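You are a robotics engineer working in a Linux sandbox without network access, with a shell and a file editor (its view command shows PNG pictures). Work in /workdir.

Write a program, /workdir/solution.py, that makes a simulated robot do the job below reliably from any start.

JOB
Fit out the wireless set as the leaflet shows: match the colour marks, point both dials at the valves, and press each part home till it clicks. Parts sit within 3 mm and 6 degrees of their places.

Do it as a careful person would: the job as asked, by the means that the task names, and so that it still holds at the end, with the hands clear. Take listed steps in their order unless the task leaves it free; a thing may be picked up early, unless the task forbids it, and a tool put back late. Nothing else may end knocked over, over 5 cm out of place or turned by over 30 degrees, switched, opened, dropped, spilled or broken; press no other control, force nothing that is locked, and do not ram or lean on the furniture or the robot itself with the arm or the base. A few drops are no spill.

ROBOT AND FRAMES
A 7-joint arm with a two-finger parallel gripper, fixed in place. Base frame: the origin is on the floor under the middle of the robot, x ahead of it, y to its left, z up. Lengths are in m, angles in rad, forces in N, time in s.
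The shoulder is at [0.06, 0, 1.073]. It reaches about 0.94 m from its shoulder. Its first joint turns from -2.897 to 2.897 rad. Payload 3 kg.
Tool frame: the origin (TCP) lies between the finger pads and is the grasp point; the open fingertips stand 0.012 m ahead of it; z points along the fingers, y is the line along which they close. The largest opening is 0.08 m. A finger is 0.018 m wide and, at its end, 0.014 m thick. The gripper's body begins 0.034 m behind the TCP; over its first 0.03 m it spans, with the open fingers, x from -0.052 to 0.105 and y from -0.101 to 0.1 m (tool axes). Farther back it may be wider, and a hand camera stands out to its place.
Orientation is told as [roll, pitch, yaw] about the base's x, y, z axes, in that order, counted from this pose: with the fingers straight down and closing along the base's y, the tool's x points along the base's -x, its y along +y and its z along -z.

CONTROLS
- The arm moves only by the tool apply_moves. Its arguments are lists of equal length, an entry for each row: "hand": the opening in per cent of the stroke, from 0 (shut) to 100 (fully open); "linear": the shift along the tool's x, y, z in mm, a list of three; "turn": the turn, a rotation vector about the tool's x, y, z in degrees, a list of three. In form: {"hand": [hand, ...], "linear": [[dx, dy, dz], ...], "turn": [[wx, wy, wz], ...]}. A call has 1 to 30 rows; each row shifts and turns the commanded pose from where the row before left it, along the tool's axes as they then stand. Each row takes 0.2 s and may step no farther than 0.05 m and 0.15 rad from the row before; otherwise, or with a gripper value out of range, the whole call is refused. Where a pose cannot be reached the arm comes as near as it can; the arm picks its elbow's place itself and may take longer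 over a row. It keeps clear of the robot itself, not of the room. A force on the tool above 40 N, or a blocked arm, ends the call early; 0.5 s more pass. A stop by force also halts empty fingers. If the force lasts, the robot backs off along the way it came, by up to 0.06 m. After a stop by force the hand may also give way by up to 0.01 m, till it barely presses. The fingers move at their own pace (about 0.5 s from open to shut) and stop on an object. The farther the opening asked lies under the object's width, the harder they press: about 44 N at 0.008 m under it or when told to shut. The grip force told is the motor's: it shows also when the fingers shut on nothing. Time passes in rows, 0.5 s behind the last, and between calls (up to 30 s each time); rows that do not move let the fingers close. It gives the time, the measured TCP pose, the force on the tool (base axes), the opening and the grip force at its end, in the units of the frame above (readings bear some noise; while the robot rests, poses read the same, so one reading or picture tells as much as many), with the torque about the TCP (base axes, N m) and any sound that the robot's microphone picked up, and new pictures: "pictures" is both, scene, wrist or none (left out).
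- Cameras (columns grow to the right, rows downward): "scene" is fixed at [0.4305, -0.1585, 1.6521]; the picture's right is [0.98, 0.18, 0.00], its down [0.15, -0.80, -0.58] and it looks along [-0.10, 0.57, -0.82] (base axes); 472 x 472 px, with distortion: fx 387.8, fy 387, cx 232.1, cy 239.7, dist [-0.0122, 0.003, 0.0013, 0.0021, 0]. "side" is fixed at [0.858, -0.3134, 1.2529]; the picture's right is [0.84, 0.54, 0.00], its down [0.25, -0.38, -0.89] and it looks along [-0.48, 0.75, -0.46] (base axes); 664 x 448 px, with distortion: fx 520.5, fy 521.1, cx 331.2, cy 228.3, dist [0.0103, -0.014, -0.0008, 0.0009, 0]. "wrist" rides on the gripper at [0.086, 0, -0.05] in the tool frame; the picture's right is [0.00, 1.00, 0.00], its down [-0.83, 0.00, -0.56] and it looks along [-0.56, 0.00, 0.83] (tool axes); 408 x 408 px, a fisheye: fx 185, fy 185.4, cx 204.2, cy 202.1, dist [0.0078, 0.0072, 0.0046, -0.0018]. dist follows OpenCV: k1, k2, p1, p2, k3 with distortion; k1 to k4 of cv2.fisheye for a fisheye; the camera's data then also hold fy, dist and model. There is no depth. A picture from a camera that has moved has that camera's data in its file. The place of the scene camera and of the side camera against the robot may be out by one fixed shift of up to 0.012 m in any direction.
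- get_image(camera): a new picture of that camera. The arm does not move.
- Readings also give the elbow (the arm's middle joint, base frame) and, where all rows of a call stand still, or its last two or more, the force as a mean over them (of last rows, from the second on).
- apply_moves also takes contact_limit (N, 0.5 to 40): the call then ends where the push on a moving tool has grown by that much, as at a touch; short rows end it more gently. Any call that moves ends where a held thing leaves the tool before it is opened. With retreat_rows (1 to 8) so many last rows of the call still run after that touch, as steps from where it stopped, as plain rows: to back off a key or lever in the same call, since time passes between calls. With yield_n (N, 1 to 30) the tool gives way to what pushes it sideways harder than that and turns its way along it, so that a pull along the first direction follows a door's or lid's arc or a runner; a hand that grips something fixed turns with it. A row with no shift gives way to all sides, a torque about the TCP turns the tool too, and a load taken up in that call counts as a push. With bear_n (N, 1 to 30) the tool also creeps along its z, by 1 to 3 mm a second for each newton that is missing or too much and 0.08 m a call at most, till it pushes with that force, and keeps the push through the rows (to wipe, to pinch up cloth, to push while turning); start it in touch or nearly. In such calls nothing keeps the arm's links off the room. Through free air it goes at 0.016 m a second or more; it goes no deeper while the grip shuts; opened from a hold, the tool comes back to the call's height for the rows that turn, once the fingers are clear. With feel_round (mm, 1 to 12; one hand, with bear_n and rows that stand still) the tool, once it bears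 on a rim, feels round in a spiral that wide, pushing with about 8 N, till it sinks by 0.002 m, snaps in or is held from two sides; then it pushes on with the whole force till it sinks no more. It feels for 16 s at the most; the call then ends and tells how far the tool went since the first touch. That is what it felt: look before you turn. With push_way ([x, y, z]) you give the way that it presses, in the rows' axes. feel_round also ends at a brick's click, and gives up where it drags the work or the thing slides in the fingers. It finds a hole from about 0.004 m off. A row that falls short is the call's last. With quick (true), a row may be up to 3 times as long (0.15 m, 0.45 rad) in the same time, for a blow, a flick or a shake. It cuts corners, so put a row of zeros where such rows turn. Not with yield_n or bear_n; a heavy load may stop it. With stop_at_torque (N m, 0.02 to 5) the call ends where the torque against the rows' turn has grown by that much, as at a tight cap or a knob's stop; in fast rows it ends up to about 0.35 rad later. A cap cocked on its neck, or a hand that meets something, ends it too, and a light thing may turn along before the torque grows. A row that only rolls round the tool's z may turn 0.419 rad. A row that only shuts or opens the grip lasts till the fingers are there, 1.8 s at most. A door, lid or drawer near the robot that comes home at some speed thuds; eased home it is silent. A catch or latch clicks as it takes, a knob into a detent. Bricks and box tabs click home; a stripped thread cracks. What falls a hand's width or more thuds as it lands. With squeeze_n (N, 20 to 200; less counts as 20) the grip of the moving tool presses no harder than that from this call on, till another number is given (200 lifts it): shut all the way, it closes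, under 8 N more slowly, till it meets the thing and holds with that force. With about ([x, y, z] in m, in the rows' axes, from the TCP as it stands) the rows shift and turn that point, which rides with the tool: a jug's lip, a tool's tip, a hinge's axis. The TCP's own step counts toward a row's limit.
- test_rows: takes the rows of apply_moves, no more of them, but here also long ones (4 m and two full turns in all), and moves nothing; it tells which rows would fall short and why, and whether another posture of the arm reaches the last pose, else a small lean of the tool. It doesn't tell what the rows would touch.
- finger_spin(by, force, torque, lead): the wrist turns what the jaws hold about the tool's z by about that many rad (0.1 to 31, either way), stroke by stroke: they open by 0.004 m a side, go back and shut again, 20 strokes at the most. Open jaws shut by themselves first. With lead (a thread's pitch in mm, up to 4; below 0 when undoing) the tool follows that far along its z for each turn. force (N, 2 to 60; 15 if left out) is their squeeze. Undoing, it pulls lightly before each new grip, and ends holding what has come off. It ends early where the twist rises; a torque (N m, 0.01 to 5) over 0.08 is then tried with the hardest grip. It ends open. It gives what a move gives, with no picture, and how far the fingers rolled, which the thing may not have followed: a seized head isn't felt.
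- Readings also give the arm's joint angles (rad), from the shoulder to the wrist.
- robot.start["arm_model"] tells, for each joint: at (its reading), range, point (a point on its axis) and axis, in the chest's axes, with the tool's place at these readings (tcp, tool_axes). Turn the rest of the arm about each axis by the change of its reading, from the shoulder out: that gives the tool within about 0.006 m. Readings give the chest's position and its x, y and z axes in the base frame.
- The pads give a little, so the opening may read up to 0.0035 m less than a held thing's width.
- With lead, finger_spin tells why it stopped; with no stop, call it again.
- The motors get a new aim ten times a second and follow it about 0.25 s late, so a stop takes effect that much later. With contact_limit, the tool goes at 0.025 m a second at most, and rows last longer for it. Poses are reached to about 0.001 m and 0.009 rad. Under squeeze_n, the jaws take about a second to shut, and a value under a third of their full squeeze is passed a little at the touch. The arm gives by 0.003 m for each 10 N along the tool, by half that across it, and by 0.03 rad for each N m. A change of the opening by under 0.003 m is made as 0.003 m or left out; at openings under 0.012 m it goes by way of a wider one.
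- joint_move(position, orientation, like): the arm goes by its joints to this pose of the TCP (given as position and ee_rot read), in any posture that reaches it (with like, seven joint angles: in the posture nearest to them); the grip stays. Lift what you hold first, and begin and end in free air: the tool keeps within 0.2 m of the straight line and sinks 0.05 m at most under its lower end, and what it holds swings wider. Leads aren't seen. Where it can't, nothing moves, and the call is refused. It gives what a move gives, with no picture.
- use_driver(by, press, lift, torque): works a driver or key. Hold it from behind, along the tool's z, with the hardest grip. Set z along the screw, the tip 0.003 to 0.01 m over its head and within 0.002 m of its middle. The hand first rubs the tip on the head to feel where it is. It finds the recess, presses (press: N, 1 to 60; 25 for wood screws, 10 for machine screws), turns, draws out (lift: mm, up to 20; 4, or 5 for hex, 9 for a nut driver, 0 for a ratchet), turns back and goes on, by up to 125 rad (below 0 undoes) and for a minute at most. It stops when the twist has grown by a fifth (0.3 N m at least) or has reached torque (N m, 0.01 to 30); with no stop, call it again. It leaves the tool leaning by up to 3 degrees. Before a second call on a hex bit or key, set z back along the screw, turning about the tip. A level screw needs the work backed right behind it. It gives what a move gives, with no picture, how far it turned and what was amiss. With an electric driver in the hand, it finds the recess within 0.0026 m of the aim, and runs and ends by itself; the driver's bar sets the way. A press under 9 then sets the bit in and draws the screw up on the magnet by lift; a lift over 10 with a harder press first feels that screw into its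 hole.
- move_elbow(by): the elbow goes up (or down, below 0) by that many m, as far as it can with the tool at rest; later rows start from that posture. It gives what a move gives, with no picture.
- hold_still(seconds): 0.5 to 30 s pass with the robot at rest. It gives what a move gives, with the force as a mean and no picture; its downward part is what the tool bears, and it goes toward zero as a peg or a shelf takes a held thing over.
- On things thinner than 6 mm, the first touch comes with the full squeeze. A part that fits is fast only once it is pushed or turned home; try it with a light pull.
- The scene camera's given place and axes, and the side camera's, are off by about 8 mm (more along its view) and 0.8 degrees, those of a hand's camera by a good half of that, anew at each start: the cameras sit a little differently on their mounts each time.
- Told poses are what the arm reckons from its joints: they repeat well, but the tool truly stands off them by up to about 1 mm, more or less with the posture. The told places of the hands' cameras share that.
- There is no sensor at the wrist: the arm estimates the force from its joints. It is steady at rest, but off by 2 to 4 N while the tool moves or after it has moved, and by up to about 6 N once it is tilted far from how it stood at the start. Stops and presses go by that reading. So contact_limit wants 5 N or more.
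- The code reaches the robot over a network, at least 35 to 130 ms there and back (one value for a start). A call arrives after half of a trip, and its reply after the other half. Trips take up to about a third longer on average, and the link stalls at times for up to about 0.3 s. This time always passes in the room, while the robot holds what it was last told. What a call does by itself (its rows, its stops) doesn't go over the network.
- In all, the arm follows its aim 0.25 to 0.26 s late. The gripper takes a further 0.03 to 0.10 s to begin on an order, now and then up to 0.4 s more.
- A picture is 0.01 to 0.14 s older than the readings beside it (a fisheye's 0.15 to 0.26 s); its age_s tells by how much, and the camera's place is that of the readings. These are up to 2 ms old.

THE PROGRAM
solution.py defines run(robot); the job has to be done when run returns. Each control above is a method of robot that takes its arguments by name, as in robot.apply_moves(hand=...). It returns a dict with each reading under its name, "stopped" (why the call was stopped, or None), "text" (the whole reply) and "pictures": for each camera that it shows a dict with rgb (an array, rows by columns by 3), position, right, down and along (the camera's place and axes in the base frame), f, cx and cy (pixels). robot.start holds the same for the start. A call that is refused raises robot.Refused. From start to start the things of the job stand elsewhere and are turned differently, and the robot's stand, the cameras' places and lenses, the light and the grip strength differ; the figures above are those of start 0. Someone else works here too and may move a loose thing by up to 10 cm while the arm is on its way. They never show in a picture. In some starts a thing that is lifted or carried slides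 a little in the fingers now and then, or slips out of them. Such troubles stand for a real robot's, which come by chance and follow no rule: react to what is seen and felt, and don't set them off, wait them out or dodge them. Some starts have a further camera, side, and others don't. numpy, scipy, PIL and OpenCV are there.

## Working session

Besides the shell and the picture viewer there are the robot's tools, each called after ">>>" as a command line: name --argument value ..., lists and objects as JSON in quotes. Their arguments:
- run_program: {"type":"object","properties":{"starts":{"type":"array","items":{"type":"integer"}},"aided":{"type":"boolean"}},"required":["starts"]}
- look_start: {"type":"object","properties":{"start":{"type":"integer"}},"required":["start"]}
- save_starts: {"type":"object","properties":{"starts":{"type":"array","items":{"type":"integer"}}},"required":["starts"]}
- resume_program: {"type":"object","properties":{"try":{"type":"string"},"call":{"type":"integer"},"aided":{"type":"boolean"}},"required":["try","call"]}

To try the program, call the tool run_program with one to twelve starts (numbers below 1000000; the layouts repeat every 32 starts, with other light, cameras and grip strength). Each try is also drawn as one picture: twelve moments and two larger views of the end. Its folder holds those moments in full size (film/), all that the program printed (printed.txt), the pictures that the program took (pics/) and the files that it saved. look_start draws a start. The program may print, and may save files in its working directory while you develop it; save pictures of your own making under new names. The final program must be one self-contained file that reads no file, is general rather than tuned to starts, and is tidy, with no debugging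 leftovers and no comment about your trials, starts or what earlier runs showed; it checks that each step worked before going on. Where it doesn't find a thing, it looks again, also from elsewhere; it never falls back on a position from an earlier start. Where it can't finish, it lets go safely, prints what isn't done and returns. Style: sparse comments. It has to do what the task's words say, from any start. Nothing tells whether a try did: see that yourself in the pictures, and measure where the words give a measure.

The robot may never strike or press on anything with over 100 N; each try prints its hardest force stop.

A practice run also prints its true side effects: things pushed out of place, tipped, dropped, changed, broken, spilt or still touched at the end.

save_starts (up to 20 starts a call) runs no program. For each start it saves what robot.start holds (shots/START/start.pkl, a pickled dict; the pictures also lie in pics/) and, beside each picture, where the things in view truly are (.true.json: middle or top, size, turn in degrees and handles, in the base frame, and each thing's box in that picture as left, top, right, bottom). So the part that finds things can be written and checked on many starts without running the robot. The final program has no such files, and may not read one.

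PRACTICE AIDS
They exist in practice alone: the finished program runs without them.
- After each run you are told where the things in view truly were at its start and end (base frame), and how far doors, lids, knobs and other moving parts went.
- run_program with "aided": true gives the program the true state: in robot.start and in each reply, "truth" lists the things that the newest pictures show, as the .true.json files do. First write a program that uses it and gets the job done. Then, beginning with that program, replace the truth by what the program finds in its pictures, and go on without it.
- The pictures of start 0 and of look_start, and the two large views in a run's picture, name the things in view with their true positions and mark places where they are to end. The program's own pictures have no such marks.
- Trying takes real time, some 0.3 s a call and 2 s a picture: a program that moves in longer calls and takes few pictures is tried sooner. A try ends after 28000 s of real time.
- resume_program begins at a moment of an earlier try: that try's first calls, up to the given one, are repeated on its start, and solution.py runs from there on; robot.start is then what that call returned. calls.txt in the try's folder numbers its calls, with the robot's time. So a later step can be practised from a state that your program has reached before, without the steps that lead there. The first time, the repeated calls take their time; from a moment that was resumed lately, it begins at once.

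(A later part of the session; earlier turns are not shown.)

>>> run_program --starts '[25,28,19,7,8,9,12,13,14,15,16,17]' --aided true

```text
start 25: the program ran to its end; ended at 1059 s after 749 calls; force stops 0; side effects: none; picture: runs/022_start25/film.png
truly, at the start (base frame, m): silver valve middle [0.303, 0.536, 0.791], turned -48.0 degrees; blue valve middle [0.423, 0.51, 0.791], turned -48.0 degrees; silver valve middle [0.46, 0.564, 0.758], turned -119.0 degrees; orange valve middle [0.436, 0.704, 0.758], turned 74.0 degrees; silver valve middle [0.347, 0.487, 0.791], turned -48.0 degrees; red coil middle [0.596, 0.134, 0.748], turned 30.0 degrees; yellow coil middle [0.665, 0.08, 0.748], turned 42.0 degrees; green coil middle [0.931, 0.17, 0.748], turned 73.0 degrees; crystal detector middle [0.527, 0.196, 0.748], turned 104.0 degrees; white link plug middle [0.556, 0.299, 0.748], turned -85.0 degrees; white link plug middle [0.864, 0.333, 0.748], turned 131.0 degrees; tuning dial middle [0.409, 0.388, 0.752], turned -47.0 degrees; tuning dial middle [0.475, 0.264, 0.752], turned 163.0 degrees; small cream knob middle [0.617, 0.209, 0.75], turned -147.0 degrees; small cream knob middle [0.346, 0.263, 0.75], turned 110.0 degrees; small cream knob middle [0.728, -0.059, 0.75], turned -145.0 degrees
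truly, at the end (base frame, m): silver valve middle [0.795, 0.379, 0.824], turned -151.0 degrees; blue valve middle [0.664, 0.511, 0.824], turned 110.0 degrees; silver valve middle [0.62, 0.555, 0.824], turned 168.0 degrees; orange valve middle [0.751, 0.423, 0.824], turned -68.0 degrees; silver valve middle [0.707, 0.467, 0.824], turned -33.0 degrees; red coil middle [0.574, 0.506, 0.815], turned 135.0 degrees; yellow coil middle [0.612, 0.468, 0.817], turned -46.0 degrees; green coil middle [0.651, 0.43, 0.819], turned 135.0 degrees; crystal detector middle [0.687, 0.393, 0.803], turned 135.0 degrees; white link plug middle [0.751, 0.33, 0.8], turned 135.0 degrees; white link plug middle [0.72, 0.361, 0.8], turned 135.0 degrees; tuning dial middle [0.526, 0.453, 0.794], turned -45.0 degrees; tuning dial middle [0.693, 0.286, 0.794], turned -44.0 degrees; small cream knob middle [0.61, 0.369, 0.793], turned -113.0 degrees; small cream knob middle [0.645, 0.334, 0.793], turned 25.0 degrees; small cream knob middle [0.574, 0.404, 0.793], turned -142.0 degrees
All parts clicked home.

start 28: the program ran to its end; ended at 1299 s after 808 calls; force stops 0; side effects: none; picture: runs/022_start28/film.png
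truly, at the start (base frame, m): silver valve middle [0.146, 0.552, 0.758], turned -70.0 degrees; blue valve middle [0.312, 0.835, 0.758], turned -145.0 degrees; silver valve middle [0.257, 0.776, 0.791], turned -46.0 degrees; orange valve middle [0.211, 0.823, 0.791], turned -46.0 degrees; silver valve middle [0.228, 0.702, 0.791], turned -46.0 degrees; red coil middle [0.732, 0.546, 0.748], turned -139.0 degrees; yellow coil middle [0.514, 0.18, 0.748], turned -125.0 degrees; green coil middle [0.558, 0.271, 0.748], turned 170.0 degrees; crystal detector middle [0.724, 0.276, 0.748], turned 163.0 degrees; white link plug middle [0.639, 0.195, 0.748], turned 51.0 degrees; white link plug middle [0.781, 0.349, 0.748], turned -122.0 degrees; tuning dial middle [0.3, 0.624, 0.752], turned -45.0 degrees; tuning dial middle [0.29, 0.445, 0.752], turned -52.0 degrees; small cream knob middle [0.491, 0.392, 0.75], turned -57.0 degrees; small cream knob middle [0.369, 0.51, 0.75], turned 84.0 degrees; small cream knob middle [0.456, 0.457, 0.75], turned 103.0 degrees
truly, at the end (base frame, m): silver valve middle [0.653, 0.591, 0.824], turned -90.0 degrees; blue valve middle [0.521, 0.723, 0.824], turned -114.0 degrees; silver valve middle [0.566, 0.679, 0.824], turned -78.0 degrees; orange valve middle [0.61, 0.635, 0.824], turned -60.0 degrees; silver valve middle [0.479, 0.766, 0.824], turned -21.0 degrees; red coil middle [0.433, 0.718, 0.815], turned 135.0 degrees; yellow coil middle [0.471, 0.68, 0.817], turned -45.0 degrees; green coil middle [0.509, 0.642, 0.819], turned -45.0 degrees; crystal detector middle [0.546, 0.605, 0.803], turned -45.0 degrees; white link plug middle [0.578, 0.573, 0.8], turned -45.0 degrees; white link plug middle [0.61, 0.542, 0.8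], turned -45.0 degrees; tuning dial middle [0.552, 0.498, 0.794], turned -44.0 degrees; tuning dial middle [0.385, 0.665, 0.794], turned -44.0 degrees; small cream knob middle [0.503, 0.546, 0.793], turned -117.0 degrees; small cream knob middle [0.433, 0.617, 0.793], turned -28.0 degrees; small cream knob middle [0.468, 0.581, 0.793], turned 136.0 degrees
dial: the held thing left the tool; the commanded pose is now the measured one
red: the red slipped out of the hand
All parts clicked home.

start 19: the program ran to its end; ended at 1690 s after 1088 calls; force stops 1, the hardest at 40 N; side effects: none; picture: runs/022_start19/film.png
truly, at the start (base frame, m): silver valve middle [0.241, 0.519, 0.758], turned 113.0 degrees; blue valve middle [0.415, 0.604, 0.765], turned -53.0 degrees; silver valve middle [0.362, 0.708, 0.791], turned -40.0 degrees; orange valve middle [0.311, 0.751, 0.791], turned -40.0 degrees; silver valve middle [0.341, 0.56, 0.763], turned -131.0 degrees; red coil middle [0.683, 0.017, 0.748], turned -25.0 degrees; yellow coil middle [0.861, 0.32, 0.748], turned -46.0 degrees; green coil middle [0.483, 0.276, 0.748], turned -130.0 degrees; crystal detector middle [0.748, 0.102, 0.748], turned 74.0 degrees; white link plug middle [0.389, 0.197, 0.748], turned -1.0 degrees; white link plug middle [0.826, 0.247, 0.748], turned -119.0 degrees; tuning dial middle [0.349, 0.468, 0.752], turned -46.0 degrees; tuning dial middle [0.411, 0.344, 0.752], turned 133.0 degrees; small cream knob middle [0.421, 0.421, 0.75], turned -10.0 degrees; small cream knob middle [0.273, 0.39, 0.75], turned -62.0 degrees; small cream knob middle [0.535, 0.097, 0.75], turned 17.0 degrees
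truly, at the end (base frame, m): silver valve middle [0.637, 0.538, 0.824], turned -111.0 degrees; blue valve middle [0.592, 0.582, 0.824], turned -91.0 degrees; silver valve middle [0.724, 0.45, 0.824], turned -172.0 degrees; orange valve middle [0.68, 0.494, 0.824], turned -124.0 degrees; silver valve middle [0.549, 0.625, 0.824], turned 171.0 degrees; red coil middle [0.504, 0.577, 0.815], turned 134.0 degrees; yellow coil middle [0.542, 0.539, 0.817], turned 134.0 degrees; green coil middle [0.58, 0.501, 0.819], turned 135.0 degrees; crystal detector middle [0.617, 0.464, 0.803], turned 135.0 degrees; white link plug middle [0.649, 0.431, 0.8], turned -45.0 degrees; white link plug middle [0.68, 0.4, 0.8], turned -45.0 degrees; tuning dial middle [0.455, 0.523, 0.794], turned -46.0 degrees; tuning dial middle [0.622, 0.356, 0.794], turned -45.0 degrees; small cream knob middle [0.574, 0.404, 0.793], turned -105.0 degrees; small cream knob middle [0.539, 0.44, 0.793], turned -160.0 degrees; small cream knob middle [0.504, 0.475, 0.793], turned -43.0 degrees
dial: the held thing left the tool; the commanded pose is now the measured one
dial: lost sight of a dial
dial: lost sight of a dial
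dial: the held thing left the tool; the commanded pose is now the measured one
yellow: stopped in row 30: the held thing left the tool; the commanded pose is now the measured one
All parts clicked home.

start 7: the program ran to its end; ended at 1357 s after 889 calls; force stops 0; side effects: none; picture: runs/022_start7/film.png
truly, at the start (base frame, m): silver valve middle [0.131, 0.676, 0.791], turned -44.0 degrees; blue valve middle [0.44, 0.787, 0.758], turned 55.0 degrees; silver valve middle [0.205, 0.704, 0.791], turned -44.0 degrees; orange valve middle [0.292, 0.831, 0.758], turned -120.0 degrees; silver valve middle [0.178, 0.63, 0.791], turned -44.0 degrees; red coil middle [0.342, 0.361, 0.748], turned 2.0 degrees; yellow coil middle [0.714, 0.399, 0.748], turned -122.0 degrees; green coil middle [0.782, 0.342, 0.748], turned -28.0 degrees; crystal detector middle [0.488, 0.203, 0.748], turned 131.0 degrees; white link plug middle [0.284, 0.444, 0.748], turned 152.0 degrees; white link plug middle [0.4, 0.303, 0.748], turned 158.0 degrees; tuning dial middle [0.297, 0.553, 0.752], turned -42.0 degrees; tuning dial middle [0.431, 0.405, 0.752], turned 20.0 degrees; small cream knob middle [0.219, 0.537, 0.75], turned 62.0 degrees; small cream knob middle [0.485, 0.332, 0.75], turned 38.0 degrees; small cream knob middle [0.584, 0.11, 0.75], turned -154.0 degrees
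truly, at the end (base frame, m): silver valve middle [0.478, 0.696, 0.824], turned -121.0 degrees; blue valve middle [0.485, 0.854, 0.758], turned -135.0 degrees; silver valve middle [0.565, 0.607, 0.824], turned 151.0 degrees; orange valve middle [0.609, 0.564, 0.824], turned -96.0 degrees; silver valve middle [0.652, 0.52, 0.824], turned -97.0 degrees; red coil middle [0.433, 0.648, 0.815], turned -45.0 degrees; yellow coil middle [0.471, 0.609, 0.817], turned -45.0 degrees; green coil middle [0.509, 0.571, 0.819], turned -45.0 degrees; crystal detector middle [0.546, 0.534, 0.803], turned 134.0 degrees; white link plug middle [0.61, 0.471, 0.8], turned -44.0 degrees; white link plug middle [0.579, 0.502, 0.8], turned -45.0 degrees; tuning dial middle [0.385, 0.594, 0.794], turned -42.0 degrees; tuning dial middle [0.552, 0.427, 0.794], turned -45.0 degrees; small cream knob middle [0.504, 0.475, 0.793], turned 73.0 degrees; small cream knob middle [0.468, 0.51, 0.793], turned 122.0 degrees; small cream knob middle [0.433, 0.546, 0.793], turned -116.0 degrees
blue: lost sight of a blue
blue: no way to get at one
blue: no way to get at one
blue: no way to get at one
blue: no way to get at one
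blue: no way to get at one
blue: no way to get at one
blue: no way to get at one
Not done: the blue at -62 mm from the set's middle.
ABORT

start 8: the program ran to its end; ended at 955 s after 623 calls; force stops 1, the hardest at 40 N; side effects: none; picture: runs/022_start8/film.png
truly, at the start (base frame, m): silver valve middle [0.447, 0.514, 0.758], turned 169.0 degrees; blue valve middle [0.624, 0.404, 0.791], turned -90.0 degrees; silver valve middle [0.624, 0.47, 0.791], turned -90.0 degrees; orange valve middle [0.563, 0.58, 0.764], turned 137.0 degrees; silver valve middle [0.486, 0.424, 0.763], turned -178.0 degrees; red coil middle [0.556, 0.032, 0.748], turned -152.0 degrees; yellow coil middle [0.748, -0.162, 0.748], turned 118.0 degrees; green coil middle [0.452, 0.064, 0.748], turned -140.0 degrees; crystal detector middle [0.437, 0.222, 0.748], turned 97.0 degrees; white link plug middle [0.641, -0.223, 0.748], turned -38.0 degrees; white link plug middle [0.469, -0.167, 0.748], turned 164.0 degrees; tuning dial middle [0.389, 0.281, 0.752], turned -10.0 degrees; tuning dial middle [0.466, 0.317, 0.752], turned -91.0 degrees; small cream knob middle [0.549, 0.318, 0.75], turned -106.0 degrees; small cream knob middle [0.727, -0.068, 0.75], turned -96.0 degrees; small cream knob middle [0.492, -0.101, 0.75], turned 131.0 degrees
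truly, at the end (base frame, m): silver valve middle [0.781, 0.057, 0.824], turned -156.0 degrees; blue valve middle [0.78, 0.241, 0.824], turned 152.0 degrees; silver valve middle [0.78, 0.304, 0.824], turned -159.0 degrees; orange valve middle [0.78, 0.118, 0.824], turned -132.0 degrees; silver valve middle [0.78, 0.18, 0.824], turned 165.0 degrees; red coil middle [0.714, 0.302, 0.815], turned -90.0 degrees; yellow coil middle [0.714, 0.248, 0.817], turned -90.0 degrees; green coil middle [0.714, 0.194, 0.819], turned -90.0 degrees; crystal detector middle [0.714, 0.142, 0.803], turned -90.0 degrees; white link plug middle [0.714, 0.052, 0.8], turned -90.0 degrees; white link plug middle [0.714, 0.096, 0.8], turned -91.0 degrees; tuning dial middle [0.642, 0.062, 0.794], turned -90.0 degrees; tuning dial middle [0.642, 0.298, 0.794], turned -90.0 degrees; small cream knob middle [0.642, 0.18, 0.793], turned -148.0 degrees; small cream knob middle [0.642, 0.23, 0.793], turned -129.0 degrees; small cream knob middle [0.642, 0.13, 0.793], turned 81.0 degrees
silver: no way to get at one
All parts clicked home.

start 9: the program ran to its end; ended at 441 s after 317 calls; force stops 0; side effects: tsf coil2 is still touched; picture: runs/022_start9/film.png
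truly, at the start (base frame, m): silver valve middle [0.552, 0.453, 0.791], turned -90.0 degrees; blue valve middle [0.822, 0.432, 0.758], turned 24.0 degrees; silver valve middle [0.624, 0.42, 0.791], turned -90.0 degrees; orange valve middle [0.699, 0.492, 0.758], turned -34.0 degrees; silver valve middle [0.552, 0.387, 0.791], turned -90.0 degrees; red coil middle [0.451, -0.203, 0.748], turned 15.0 degrees; yellow coil middle [0.796, -0.103, 0.748], turned -86.0 degrees; green coil middle [0.408, -0.091, 0.748], turned -43.0 degrees; crystal detector middle [0.501, -0.124, 0.748], turned -10.0 degrees; white link plug middle [0.643, -0.266, 0.748], turned -100.0 degrees; white link plug middle [0.709, -0.163, 0.748], turned 93.0 degrees; tuning dial middle [0.408, 0.289, 0.752], turned 94.0 degrees; tuning dial middle [0.522, 0.273, 0.752], turned 12.0 degrees; small cream knob middle [0.46, 0.148, 0.75], turned 161.0 degrees; small cream knob middle [0.434, -0.269, 0.75], turned 78.0 degrees; small cream knob middle [0.528, 0.159, 0.75], turned -142.0 degrees
truly, at the end (base frame, m): silver valve middle [0.552, 0.453, 0.791], turned -90.0 degrees; blue valve middle [0.822, 0.432, 0.758], turned 24.0 degrees; silver valve middle [0.624, 0.42, 0.791], turned -90.0 degrees; orange valve middle [0.699, 0.492, 0.758], turned -34.0 degrees; silver valve middle [0.552, 0.387, 0.791], turned -90.0 degrees; red coil middle [0.451, -0.203, 0.748], turned 15.0 degrees; yellow coil middle [0.796, -0.103, 0.748], turned -86.0 degrees; green coil middle [0.597, 0.132, 0.904], turned 178.0 degrees; crystal detector middle [0.714, 0.092, 0.803], turned -90.0 degrees; white link plug middle [0.714, 0.046, 0.8], turned -89.0 degrees; white link plug middle [0.714, 0.002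, 0.8], turned -90.0 degrees; tuning dial middle [0.642, 0.012, 0.794], turned -90.0 degrees; tuning dial middle [0.642, 0.248, 0.794], turned -90.0 degrees; small cream knob middle [0.642, 0.08, 0.793], turned 90.0 degrees; small cream knob middle [0.642, 0.13, 0.793], turned 108.0 degrees; small cream knob middle [0.642, 0.18, 0.793], turned -178.0 degrees
green: no clear way
green: the arm fell short
green: no clear way
green: no clear way
green: no clear way
yellow: no clear way
yellow: no clear way
yellow: no clear way
While clearing the hand: no clear way
While clearing the hand: no clear way
While clearing the hand: no clear way
Not done: the green at -14 mm from the set's middle.
Not done: the yellow at -68 mm from the set's middle.
Not done: the red at -122 mm from the set's middle.
Not done: the silver at -124 mm from the set's middle.
Not done: the blue at -62 mm from the set's middle.
Not done: the silver at +0 mm from the set's middle.
Not done: the orange at +62 mm from the set's middle.
Not done: the silver at +124 mm from the set's middle.
ABORT

start 12: the program ran to its end; ended at 765 s after 552 calls; force stops 0; side effects: none; picture: runs/022_start12/film.png
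truly, at the start (base frame, m): silver valve middle [0.465, 0.518, 0.758], turned -132.0 degrees; blue valve middle [0.759, 0.394, 0.791], turned -94.0 degrees; silver valve middle [0.764, 0.46, 0.791], turned -94.0 degrees; orange valve middle [0.769, 0.526, 0.791], turned -94.0 degrees; silver valve middle [0.605, 0.397, 0.758], turned -30.0 degrees; red coil middle [0.528, 0.082, 0.748], turned -147.0 degrees; yellow coil middle [0.851, -0.086, 0.748], turned 91.0 degrees; green coil middle [0.487, -0.137, 0.748], turned 27.0 degrees; crystal detector middle [0.476, 0.011, 0.748], turned 41.0 degrees; white link plug middle [0.806, -0.214, 0.748], turned 26.0 degrees; white link plug middle [0.513, -0.216, 0.748], turned 35.0 degrees; tuning dial middle [0.461, 0.184, 0.752], turned -79.0 degrees; tuning dial middle [0.595, 0.224, 0.752], turned -85.0 degrees; small cream knob middle [0.537, 0.284, 0.75], turned -2.0 degrees; small cream knob middle [0.772, -0.14, 0.75], turned 65.0 degrees; small cream knob middle [0.534, -0.041, 0.75], turned -146.0 degrees
truly, at the end (base frame, m): silver valve middle [0.83, 0.18, 0.824], turned -125.0 degrees; blue valve middle [0.831, 0.242, 0.824], turned -112.0 degrees; silver valve middle [0.83, 0.304, 0.824], turned -137.0 degrees; orange valve middle [0.83, 0.118, 0.824], turned -84.0 degrees; silver valve middle [0.831, 0.058, 0.824], turned -100.0 degrees; red coil middle [0.764, 0.302, 0.815], turned -90.0 degrees; yellow coil middle [0.764, 0.248, 0.817], turned -90.0 degrees; green coil middle [0.764, 0.194, 0.819], turned -90.0 degrees; crystal detector middle [0.764, 0.142, 0.803], turned -90.0 degrees; white link plug middle [0.764, 0.052, 0.8], turned -90.0 degrees; white link plug middle [0.764, 0.096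, 0.8], turned -90.0 degrees; tuning dial middle [0.692, 0.062, 0.794], turned -90.0 degrees; tuning dial middle [0.692, 0.298, 0.794], turned -91.0 degrees; small cream knob middle [0.692, 0.18, 0.793], turned -52.0 degrees; small cream knob middle [0.692, 0.23, 0.793], turned -61.0 degrees; small cream knob middle [0.692, 0.13, 0.793], turned -92.0 degrees
All parts clicked home.

start 13: the program ran to its end; ended at 886 s after 595 calls; force stops 0; side effects: none; picture: runs/022_start13/film.png
truly, at the start (base frame, m): silver valve middle [0.033, 0.729, 0.758], turned 88.0 degrees; blue valve middle [0.294, 0.837, 0.758], turned -99.0 degrees; silver valve middle [0.18, 0.774, 0.791], turned -45.0 degrees; orange valve middle [0.133, 0.82, 0.791], turned -45.0 degrees; silver valve middle [0.152, 0.699, 0.791], turned -45.0 degrees; red coil middle [0.645, 0.486, 0.748], turned 105.0 degrees; yellow coil middle [0.729, 0.429, 0.748], turned -143.0 degrees; green coil middle [0.534, 0.212, 0.748], turned 133.0 degrees; crystal detector middle [0.369, 0.444, 0.748], turned -130.0 degrees; white link plug middle [0.318, 0.319, 0.748], turned -51.0 degrees; white link plug middle [0.672, 0.302, 0.748], turned 118.0 degrees; tuning dial middle [0.084, 0.522, 0.752], turned -10.0 degrees; tuning dial middle [0.25, 0.564, 0.752], turned -25.0 degrees; small cream knob middle [0.313, 0.406, 0.75], turned 116.0 degrees; small cream knob middle [0.428, 0.415, 0.75], turned 6.0 degrees; small cream knob middle [0.146, 0.591, 0.75], turned 43.0 degrees
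truly, at the end (base frame, m): silver valve middle [0.583, 0.591, 0.824], turned -82.0 degrees; blue valve middle [0.451, 0.723, 0.824], turned -102.0 degrees; silver valve middle [0.495, 0.678, 0.824], turned -117.0 degrees; orange valve middle [0.539, 0.635, 0.824], turned -75.0 degrees; silver valve middle [0.407, 0.766, 0.824], turned -15.0 degrees; red coil middle [0.362, 0.718, 0.815], turned -45.0 degrees; yellow coil middle [0.4, 0.68, 0.817], turned -45.0 degrees; green coil middle [0.438, 0.642, 0.819], turned -45.0 degrees; crystal detector middle [0.475, 0.605, 0.803], turned -45.0 degrees; white link plug middle [0.508, 0.573, 0.8], turned -45.0 degrees; white link plug middle [0.539, 0.541, 0.8], turned -45.0 degrees; tuning dial middle [0.481, 0.498, 0.794], turned -44.0 degrees; tuning dial middle [0.314, 0.664, 0.794], turned -46.0 degrees; small cream knob middle [0.398, 0.581, 0.793], turned 170.0 degrees; small cream knob middle [0.433, 0.546, 0.793], turned -172.0 degrees; small cream knob middle [0.362, 0.616, 0.793], turned -141.0 degrees
All parts clicked home.

start 14: the program ran to its end; ended at 1006 s after 690 calls; force stops 0; side effects: none; picture: runs/022_start14/film.png
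truly, at the start (base frame, m): silver valve middle [0.176, 0.675, 0.791], turned -45.0 degrees; blue valve middle [0.297, 0.656, 0.791], turned -45.0 degrees; silver valve middle [0.318, 0.734, 0.758], turned -115.0 degrees; orange valve middle [0.204, 0.75, 0.791], turned -45.0 degrees; silver valve middle [0.176, 0.569, 0.758], turned -140.0 degrees; red coil middle [0.489, 0.207, 0.748], turned 91.0 degrees; yellow coil middle [0.449, 0.11, 0.748], turned 69.0 degrees; green coil middle [0.74, 0.216, 0.748], turned -179.0 degrees; crystal detector middle [0.81, 0.338, 0.748], turned 17.0 degrees; white link plug middle [0.547, 0.143, 0.748], turned 131.0 degrees; white link plug middle [0.789, 0.425, 0.748], turned 117.0 degrees; tuning dial middle [0.301, 0.524, 0.752], turned 159.0 degrees; tuning dial middle [0.395, 0.437, 0.752], turned -30.0 degrees; small cream knob middle [0.472, 0.352, 0.75], turned 120.0 degrees; small cream knob middle [0.305, 0.387, 0.75], turned -156.0 degrees; small cream knob middle [0.362, 0.28, 0.75], turned -56.0 degrees
truly, at the end (base frame, m): silver valve middle [0.478, 0.695, 0.824], turned -101.0 degrees; blue valve middle [0.521, 0.651, 0.824], turned -37.0 degrees; silver valve middle [0.653, 0.52, 0.824], turned -102.0 degrees; orange valve middle [0.609, 0.564, 0.824], turned -82.0 degrees; silver valve middle [0.566, 0.608, 0.824], turned -76.0 degrees; red coil middle [0.432, 0.647, 0.815], turned -45.0 degrees; yellow coil middle [0.471, 0.609, 0.817], turned -44.0 degrees; green coil middle [0.509, 0.571, 0.819], turned -45.0 degrees; crystal detector middle [0.546, 0.534, 0.803], turned -46.0 degrees; white link plug middle [0.578, 0.502, 0.8], turned -45.0 degrees; white link plug middle [0.61, 0.471, 0.8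], turned -45.0 degrees; tuning dial middle [0.552, 0.427, 0.794], turned -49.0 degrees; tuning dial middle [0.384, 0.593, 0.794], turned -48.0 degrees; small cream knob middle [0.433, 0.545, 0.793], turned -158.0 degrees; small cream knob middle [0.468, 0.51, 0.793], turned 75.0 degrees; small cream knob middle [0.504, 0.475, 0.793], turned -7.0 degrees
All parts clicked home.

start 15: the program ran to its end; ended at 908 s after 626 calls; force stops 0; side effects: none; picture: runs/022_start15/film.png
truly, at the start (base frame, m): silver valve middle [0.49, 0.412, 0.758], turned 143.0 degrees; blue valve middle [0.624, 0.204, 0.791], turned -90.0 degrees; silver valve middle [0.624, 0.27, 0.791], turned -90.0 degrees; orange valve middle [0.761, 0.321, 0.758], turned 7.0 degrees; silver valve middle [0.462, 0.218, 0.758], turned 55.0 degrees; red coil middle [0.782, -0.248, 0.748], turned 86.0 degrees; yellow coil middle [0.537, -0.092, 0.748], turned 175.0 degrees; green coil middle [0.414, -0.154, 0.748], turned 116.0 degrees; crystal detector middle [0.78, -0.387, 0.748], turned 173.0 degrees; white link plug middle [0.706, -0.355, 0.748], turned 174.0 degrees; white link plug middle [0.503, -0.412, 0.748], turned -96.0 degrees; tuning dial middle [0.482, 0.121, 0.752], turned 113.0 degrees; tuning dial middle [0.52, 0.024, 0.752], turned -47.0 degrees; small cream knob middle [0.483, -0.253, 0.75], turned -137.0 degrees; small cream knob middle [0.421, 0.05, 0.75], turned 28.0 degrees; small cream knob middle [0.433, -0.319, 0.75], turned 117.0 degrees
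truly, at the end (base frame, m): silver valve middle [0.781, 0.104, 0.824], turned 147.0 degrees; blue valve middle [0.78, 0.042, 0.824], turned -54.0 degrees; silver valve middle [0.78, -0.144, 0.824], turned 162.0 degrees; orange valve middle [0.78, -0.082, 0.824], turned -165.0 degrees; silver valve middle [0.78, -0.02, 0.824], turned -170.0 degrees; red coil middle [0.714, 0.102, 0.815], turned 89.0 degrees; yellow coil middle [0.714, 0.048, 0.817], turned 89.0 degrees; green coil middle [0.714, -0.006, 0.819], turned 90.0 degrees; crystal detector middle [0.714, -0.058, 0.803], turned 90.0 degrees; white link plug middle [0.714, -0.104, 0.8], turned 89.0 degrees; white link plug middle [0.714, -0.148, 0.8], turned 89.0 degrees; tuning dial middle [0.642, -0.138, 0.794], turned -90.0 degrees; tuning dial middle [0.642, 0.098, 0.794], turned -91.0 degrees; small cream knob middle [0.642, -0.02, 0.793], turned -132.0 degrees; small cream knob middle [0.642, -0.07, 0.793], turned -27.0 degrees; small cream knob middle [0.642, 0.03, 0.793], turned 87.0 degrees
All parts clicked home.

start 16: the program ran to its end; ended at 812 s after 590 calls; force stops 0; side effects: none; picture: runs/022_start16/film.png
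truly, at the start (base frame, m): silver valve middle [0.446, 0.349, 0.758], turned -179.0 degrees; blue valve middle [0.62, 0.243, 0.791], turned -91.0 degrees; silver valve middle [0.716, 0.282, 0.758], turned 60.0 degrees; orange valve middle [0.671, 0.373, 0.764], turned -32.0 degrees; silver valve middle [0.548, 0.277, 0.791], turned -91.0 degrees; red coil middle [0.693, -0.285, 0.748], turned -122.0 degrees; yellow coil middle [0.501, -0.401, 0.748], turned 65.0 degrees; green coil middle [0.439, -0.168, 0.748], turned 157.0 degrees; crystal detector middle [0.461, -0.26, 0.748], turned -126.0 degrees; white link plug middle [0.786, -0.247, 0.748], turned -78.0 degrees; white link plug middle [0.405, -0.008, 0.748], turned -119.0 degrees; tuning dial middle [0.457, 0.145, 0.752], turned -5.0 degrees; tuning dial middle [0.547, 0.121, 0.752], turned -75.0 degrees; small cream knob middle [0.476, -0.049, 0.75], turned -61.0 degrees; small cream knob middle [0.729, -0.222, 0.75], turned 47.0 degrees; small cream knob middle [0.557, -0.026, 0.75], turned 67.0 degrees
truly, at the end (base frame, m): silver valve middle [0.78, 0.03, 0.824], turned -103.0 degrees; blue valve middle [0.78, 0.092, 0.824], turned -33.0 degrees; silver valve middle [0.78, -0.094, 0.824], turned -94.0 degrees; orange valve middle [0.78, -0.032, 0.824], turned -126.0 degrees; silver valve middle [0.78, 0.154, 0.824], turned 101.0 degrees; red coil middle [0.714, 0.152, 0.815], turned 90.0 degrees; yellow coil middle [0.714, 0.098, 0.817], turned 90.0 degrees; green coil middle [0.714, 0.044, 0.819], turned 90.0 degrees; crystal detector middle [0.714, -0.008, 0.803], turned -90.0 degrees; white link plug middle [0.714, -0.098, 0.8], turned -90.0 degrees; white link plug middle [0.714, -0.054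, 0.8], turned -90.0 degrees; tuning dial middle [0.642, 0.148, 0.794], turned -88.0 degrees; tuning dial middle [0.642, -0.088, 0.794], turned -90.0 degrees; small cream knob middle [0.642, 0.08, 0.793], turned -75.0 degrees; small cream knob middle [0.642, -0.02, 0.793], turned -88.0 degrees; small cream knob middle [0.642, 0.03, 0.793], turned 36.0 degrees
All parts clicked home.

start 17: the program ran to its end; ended at 964 s after 634 calls; force stops 0; side effects: none; picture: runs/022_start17/film.png
truly, at the start (base frame, m): silver valve middle [0.533, 0.444, 0.791], turned -82.0 degrees; blue valve middle [0.744, 0.402, 0.758], turned 144.0 degrees; silver valve middle [0.609, 0.422, 0.791], turned -82.0 degrees; orange valve middle [0.778, 0.493, 0.758], turned 71.0 degrees; silver valve middle [0.542, 0.379, 0.791], turned -82.0 degrees; red coil middle [0.538, 0.082, 0.748], turned 48.0 degrees; yellow coil middle [0.749, -0.248, 0.748], turned 138.0 degrees; green coil middle [0.464, -0.141, 0.748], turned -30.0 degrees; crystal detector middle [0.456, -0.217, 0.748], turned 67.0 degrees; white link plug middle [0.506, -0.305, 0.748], turned -173.0 degrees; white link plug middle [0.405, 0.065, 0.748], turned 44.0 degrees; tuning dial middle [0.531, 0.269, 0.752], turned -83.0 degrees; tuning dial middle [0.482, 0.179, 0.752], turned 39.0 degrees; small cream knob middle [0.463, 0.109, 0.75], turned 35.0 degrees; small cream knob middle [0.426, 0.287, 0.75], turned 136.0 degrees; small cream knob middle [0.491, -0.067, 0.75], turned -133.0 degrees
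truly, at the end (base frame, m): silver valve middle [0.78, 0.006, 0.824], turned 135.0 degrees; blue valve middle [0.78, 0.192, 0.824], turned 176.0 degrees; silver valve middle [0.78, 0.13, 0.824], turned 69.0 degrees; orange valve middle [0.78, 0.068, 0.824], turned 151.0 degrees; silver valve middle [0.78, 0.254, 0.824], turned 175.0 degrees; red coil middle [0.714, 0.252, 0.815], turned 90.0 degrees; yellow coil middle [0.714, 0.198, 0.817], turned 90.0 degrees; green coil middle [0.714, 0.144, 0.819], turned -90.0 degrees; crystal detector middle [0.714, 0.092, 0.803], turned 90.0 degrees; white link plug middle [0.714, 0.046, 0.8], turned 90.0 degrees; white link plug middle [0.714, 0.002, 0.8], turned 89.0 degrees; tuning dial middle [0.642, 0.012, 0.794], turned -91.0 degrees; tuning dial middle [0.642, 0.248, 0.794], turned -89.0 degrees; small cream knob middle [0.642, 0.08, 0.793], turned -30.0 degrees; small cream knob middle [0.642, 0.18, 0.793], turned 87.0 degrees; small cream knob middle [0.642, 0.13, 0.793], turned -163.0 degrees
All parts clicked home.
```

```bash
cd /workdir && cat lg.sh && tail -n 60 runs/022_start9/log.txt | cut -c1-220; ls runs/022_start9 | tail -30
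```

```text
#!/bin/bash
# short log
grep -v "press \|  >> None\|force on the tool changed" runs/$1/log.txt | sed 's/ model ERR/ mE/; s/ fit ERR/ fE/; s/; the commanded pose is now the measured one//; s/  */ /g; s/\[ /[/g; s/\. / /g' | cut -c1-${2:-170}
 205 1014 try 0.83 [-3.9 -0.3 11.9]
 208 1023 PLAN stage link [390. -66.   8.] -> [-256. -273.] c4.0 (az-11 ln10 cam+10) (az75 ln10 cam+10)
 213 1047 recheck link 0.9 0.9 moved [ 0.6 -0.3 -0. ] 0.1 ERR [-0.7  0.9 -0.1] tilt 90/90
 218 1058 gripped 33.2 34.0 [ 0.7 -0.4  0.8] [-0.5  0.  -0.2]
 223 1082 put [-0.   0.  -0.7] [-0.5  0.1  0.7]
 225 1087 PLAN fit link [-256. -273.    8.] -> [84.  5.] c0.2 (az-105 ln45 cam+45) (az-0 ln45 cam-45)
 229 1098 recheck link 0.96 0.96 moved [ 1.1 -0.   0. ] 0.11 ERR [-0.6  0.6  0.2] tilt 90/90
 232 1107 gripped 33.2 34.0 [0.  0.1 0.1] [ 2.  -1.3  1.9]
 237 1132 align link 0.74 d [ 0.2 -0.2  0.3] [ 0.2 -0.1 -0.1] set 0.62 [0.3 0.8 0.1] model ERR [ 0.2  0.4 -0.2] tilt 0/0 fit ERR [ 0.4  0.4 -0.6] tilt 0/0
 239 1140 try 11.29 [-4.7  1.3 10. ]
 240 1150   >> stopped in row 1: it sank and bears again, or is held from two sides; the commanded pose is now the measured one [] [-1.  -1.   0.4] w 33.2
 240 1150 felt [0.5 0.1 0.8] [-1.  -1.   0.4]
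 241 1153 press 4.09 [-4.9 -0.6 10.6] [ 0.2 -0.1  4.8]
 242 1155 press 3.79 [-6.2  0.2 20.2] [ 1.3 -0.1  9.5]
 243 1158   >> None ['heard: snap'] [-2.6  0.4 23.3] w 33.3
 243 1158 press 2.69 [-2.6  0.4 23.3] [ 3.1 -0.5 11.5]
 246 1167 PLAN stage link [298.  -0.   8.] -> [-316. -345.] c3.5 (az-127 ln0 cam-0) (az63 ln0 cam-0)
 251 1184 recheck link 0.76 0.76 moved [ 0.5 -0.3 -0. ] 179.36 ERR [-0.4  0.8 -0. ] tilt 90/90
 251 1186 PLAN stage link [299.   0.   8.] -> [-315. -344.] c3.5 (az-127 ln0 cam-0) (az-145 ln0 cam-0)
 255 1195 recheck link 0.86 0.86 moved [ 0.3  0.  -0. ] 0.19 ERR [-0.   0.8 -0. ] tilt 90/90
 260 1205 gripped 35.1 36.0 [0.2 0.2 0.5] [ 1.1 -1.2  0.2]
 265 1226 put [ 0.3 -0.4  0.3] [-0.4 -0.3  0.7]
 267 1229 PLAN fit link [-315. -344.    8.] -> [128.   5.] c0.1 (az15 ln45 cam+45) (az-0 ln45 cam-45)
 272 1240 recheck link 0.93 0.93 moved [ 0.3  0.1 -0. ] 0.23 ERR [-0.9  0.4  0.2] tilt 90/90
 277 1251 gripped 33.2 34.0 [ 0.1 -0.4  0.4] [-2.3 -0.9 -0.3]
 282 1283 align link 0.7 d [-0.1 -0.2 -0.1] [ 0.3 -0.  -0.2] set 0.61 [0.4 0.3 0.2] model ERR [-0.6  0.6 -0.1] tilt 0/1 fit ERR [-0.5  0.6  0.1] tilt 1/1
 285 1294 press 4.44 [-0.7 -1.7 -0.2] [ 0.3 -0.1 -0.1]
 286 1298 press 3.94 [-4.   0.2  7. ] [0.7 0.1 4.4]
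 287 1300 press 3.94 [-1.  -0.3 10.8] [ 1.5 -0.2  6.3]
 287 1300 try 0.44 [-1.  -0.3 10.8]
 288 1304 press 3.74 [-3.9  0.5 21.2] [ 1.5 -0.5 11.1]
 289 1307 press 3.64 [-3.2  0.3 24.7] [ 2.7 -0.6 13.6]
 290 1310   >> None ['heard: snap'] [-2.5  1.8 26.6] w 33.2
 290 1310 press 2.64 [-2.5  1.8 26.6] [ 3.7 -0.1 14.1]
 293 1318 PLAN fit green [ 213. -310.    8.] -> [-14.   5.] c0.6 (az-133 ln30 cam-30) (az180 ln60 cam+60)
 301 1338 inspect green 0.73 0.92 moved [0.1 0.  0.1] 0.12 ERR [-0.8  1.1  0.1] tilt 90/90
 301 1338 PLAN fit green [ 212. -310.    8.] -> [-14.   5.] c0.6 (az-134 ln30 cam-30) (az180 ln60 cam+60)
 305 1353 recheck green 0.96 0.96 moved [ 0.6 -0.8  0.3] 0.61 ERR [-0.2  0.2  0.3] tilt 90/90
 310 1365 gripped 49.1 50.0 [ 0.4 -0.1 -0.1] [ 1.5 -1.9  1.1]
 311 1368 travel 0 3
 311 1368 TROUBLE no clear way
 314 1380 refused [ 1.9  0.5 -2.1  2.6 -2.6 -0.4 -3. ] [ 1.3  0.4 -1.1  2.4 -1.   0.3 -2.6]
 316 1391 refused [ 1.4  1.  -1.4  1.9 -2.4 -0.6 -0.8] [ 0.8  0.2 -0.   2.1  0.6  1.1 -2.2]
 317 1393 TROUBLE the arm fell short
 317 1394 travel 0 0
 317 1394 TROUBLE no clear way
 317 1394 travel 0 0
 317 1394 TROUBLE no clear way
 317 1395 travel 0 0
 317 1395 TROUBLE no clear way
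 317 1396 travel 0 0
 317 1396 TROUBLE no clear way
 317 1396 travel 0 0
 317 1396 TROUBLE no clear way
 317 1397 travel 0 0
 317 1397 TROUBLE no clear way
 317 1397 travel 0 0
 317 1398 travel 0 0
 317 1398 travel 0 0
 317 1398 ABORT
film
film.png
log.txt
m0052_recheck.png
m0060_align.png
m0074_recheck.png
m0084_align.png
m0097_recheck.png
m0105_align.png
m0119_recheck.png
m0127_align.png
m0141_recheck.png
m0149_inspect.png
m0153_recheck.png
m0163_align.png
m0177_recheck.png
m0191_recheck.png
m0200_align.png
m0213_recheck.png
m0229_recheck.png
m0237_align.png
m0251_recheck.png
m0255_recheck.png
m0272_recheck.png
m0282_align.png
m0301_inspect.png
m0305_recheck.png
pics
printed.txt
solution.py
```

```bash
cd /workdir && grep -n "blue" runs/022_start7/log.txt | cut -c1-240 | head -60
```

```text
202: 520 2096 PLAN stage blue [-228.  102.   19.] -> [ -57. -207.] c14.0 (az-53 ln31 cam+20) (az53 ln31 cam+20)
203: 528 2122 inspect blue 0.69 0.71 moved [-0.8 -0.7  0.1] 1.45 ERR [-0.9  0.6 -0.1] tilt 84/84
204: 528 2138 PLAN drag blue [-228.  101.   19.] -> [-324.   12.] c13.3 (az-90 ln30 cam+30) (az-90 ln30 cam+30)
205: 532 2153 recheck blue 0.77 0.77 moved [-0.  -0.3  0. ] 0.05 ERR [-0.9  0.4 -0.1] tilt 84/84
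210: 544 2180 inspect blue 0.0 0.0 moved [ 0. -0. -0.] 0.05 ERR [-175.8  -61.7   -0.1] tilt 84/84
211: 544 2180 TROUBLE lost sight of a blue
214: 587 2302 inspect blue 0.78 0.78 moved [-0.4 -0.1  0.1] 0.46 ERR [ 0.   0.5 -0.1] tilt 84/84
215: 587 2308 PLAN none blue -62.0
219: 630 2436 inspect blue 0.82 0.83 moved [-0.5  0.3  0. ] 0.56 ERR [-0.   0.5 -0.1] tilt 84/84
220: 630 2442 PLAN none blue -62.0
224: 673 2576 inspect blue 0.8 0.78 moved [-0.6  0.   0. ] 0.19 ERR [ 0.   0.4 -0.1] tilt 84/84
225: 673 2583 PLAN none blue -62.0
229: 716 2714 inspect blue 0.79 0.78 moved [-0.2  0.1  0. ] 0.23 ERR [ 0.2  0.4 -0.1] tilt 84/84
230: 716 2721 PLAN none blue -62.0
247: 793 2943 inspect blue 0.79 0.79 moved [-0.3  0.4  0. ] 0.54 ERR [ 0.2  0.7 -0.1] tilt 84/84
248: 793 2949 PLAN none blue -62.0
252: 836 3053 inspect blue 0.81 0.82 moved [-0.8  0.   0. ] 0.27 ERR [-0.1  0.4 -0.1] tilt 84/84
253: 836 3058 PLAN none blue -62.0
257: 879 3151 inspect blue 0.82 0.79 moved [-0.8 -0.4 -0. ] 0.55 ERR [-0.2  0.3 -0.2] tilt 84/84
258: 879 3157 PLAN none blue -62.0
```

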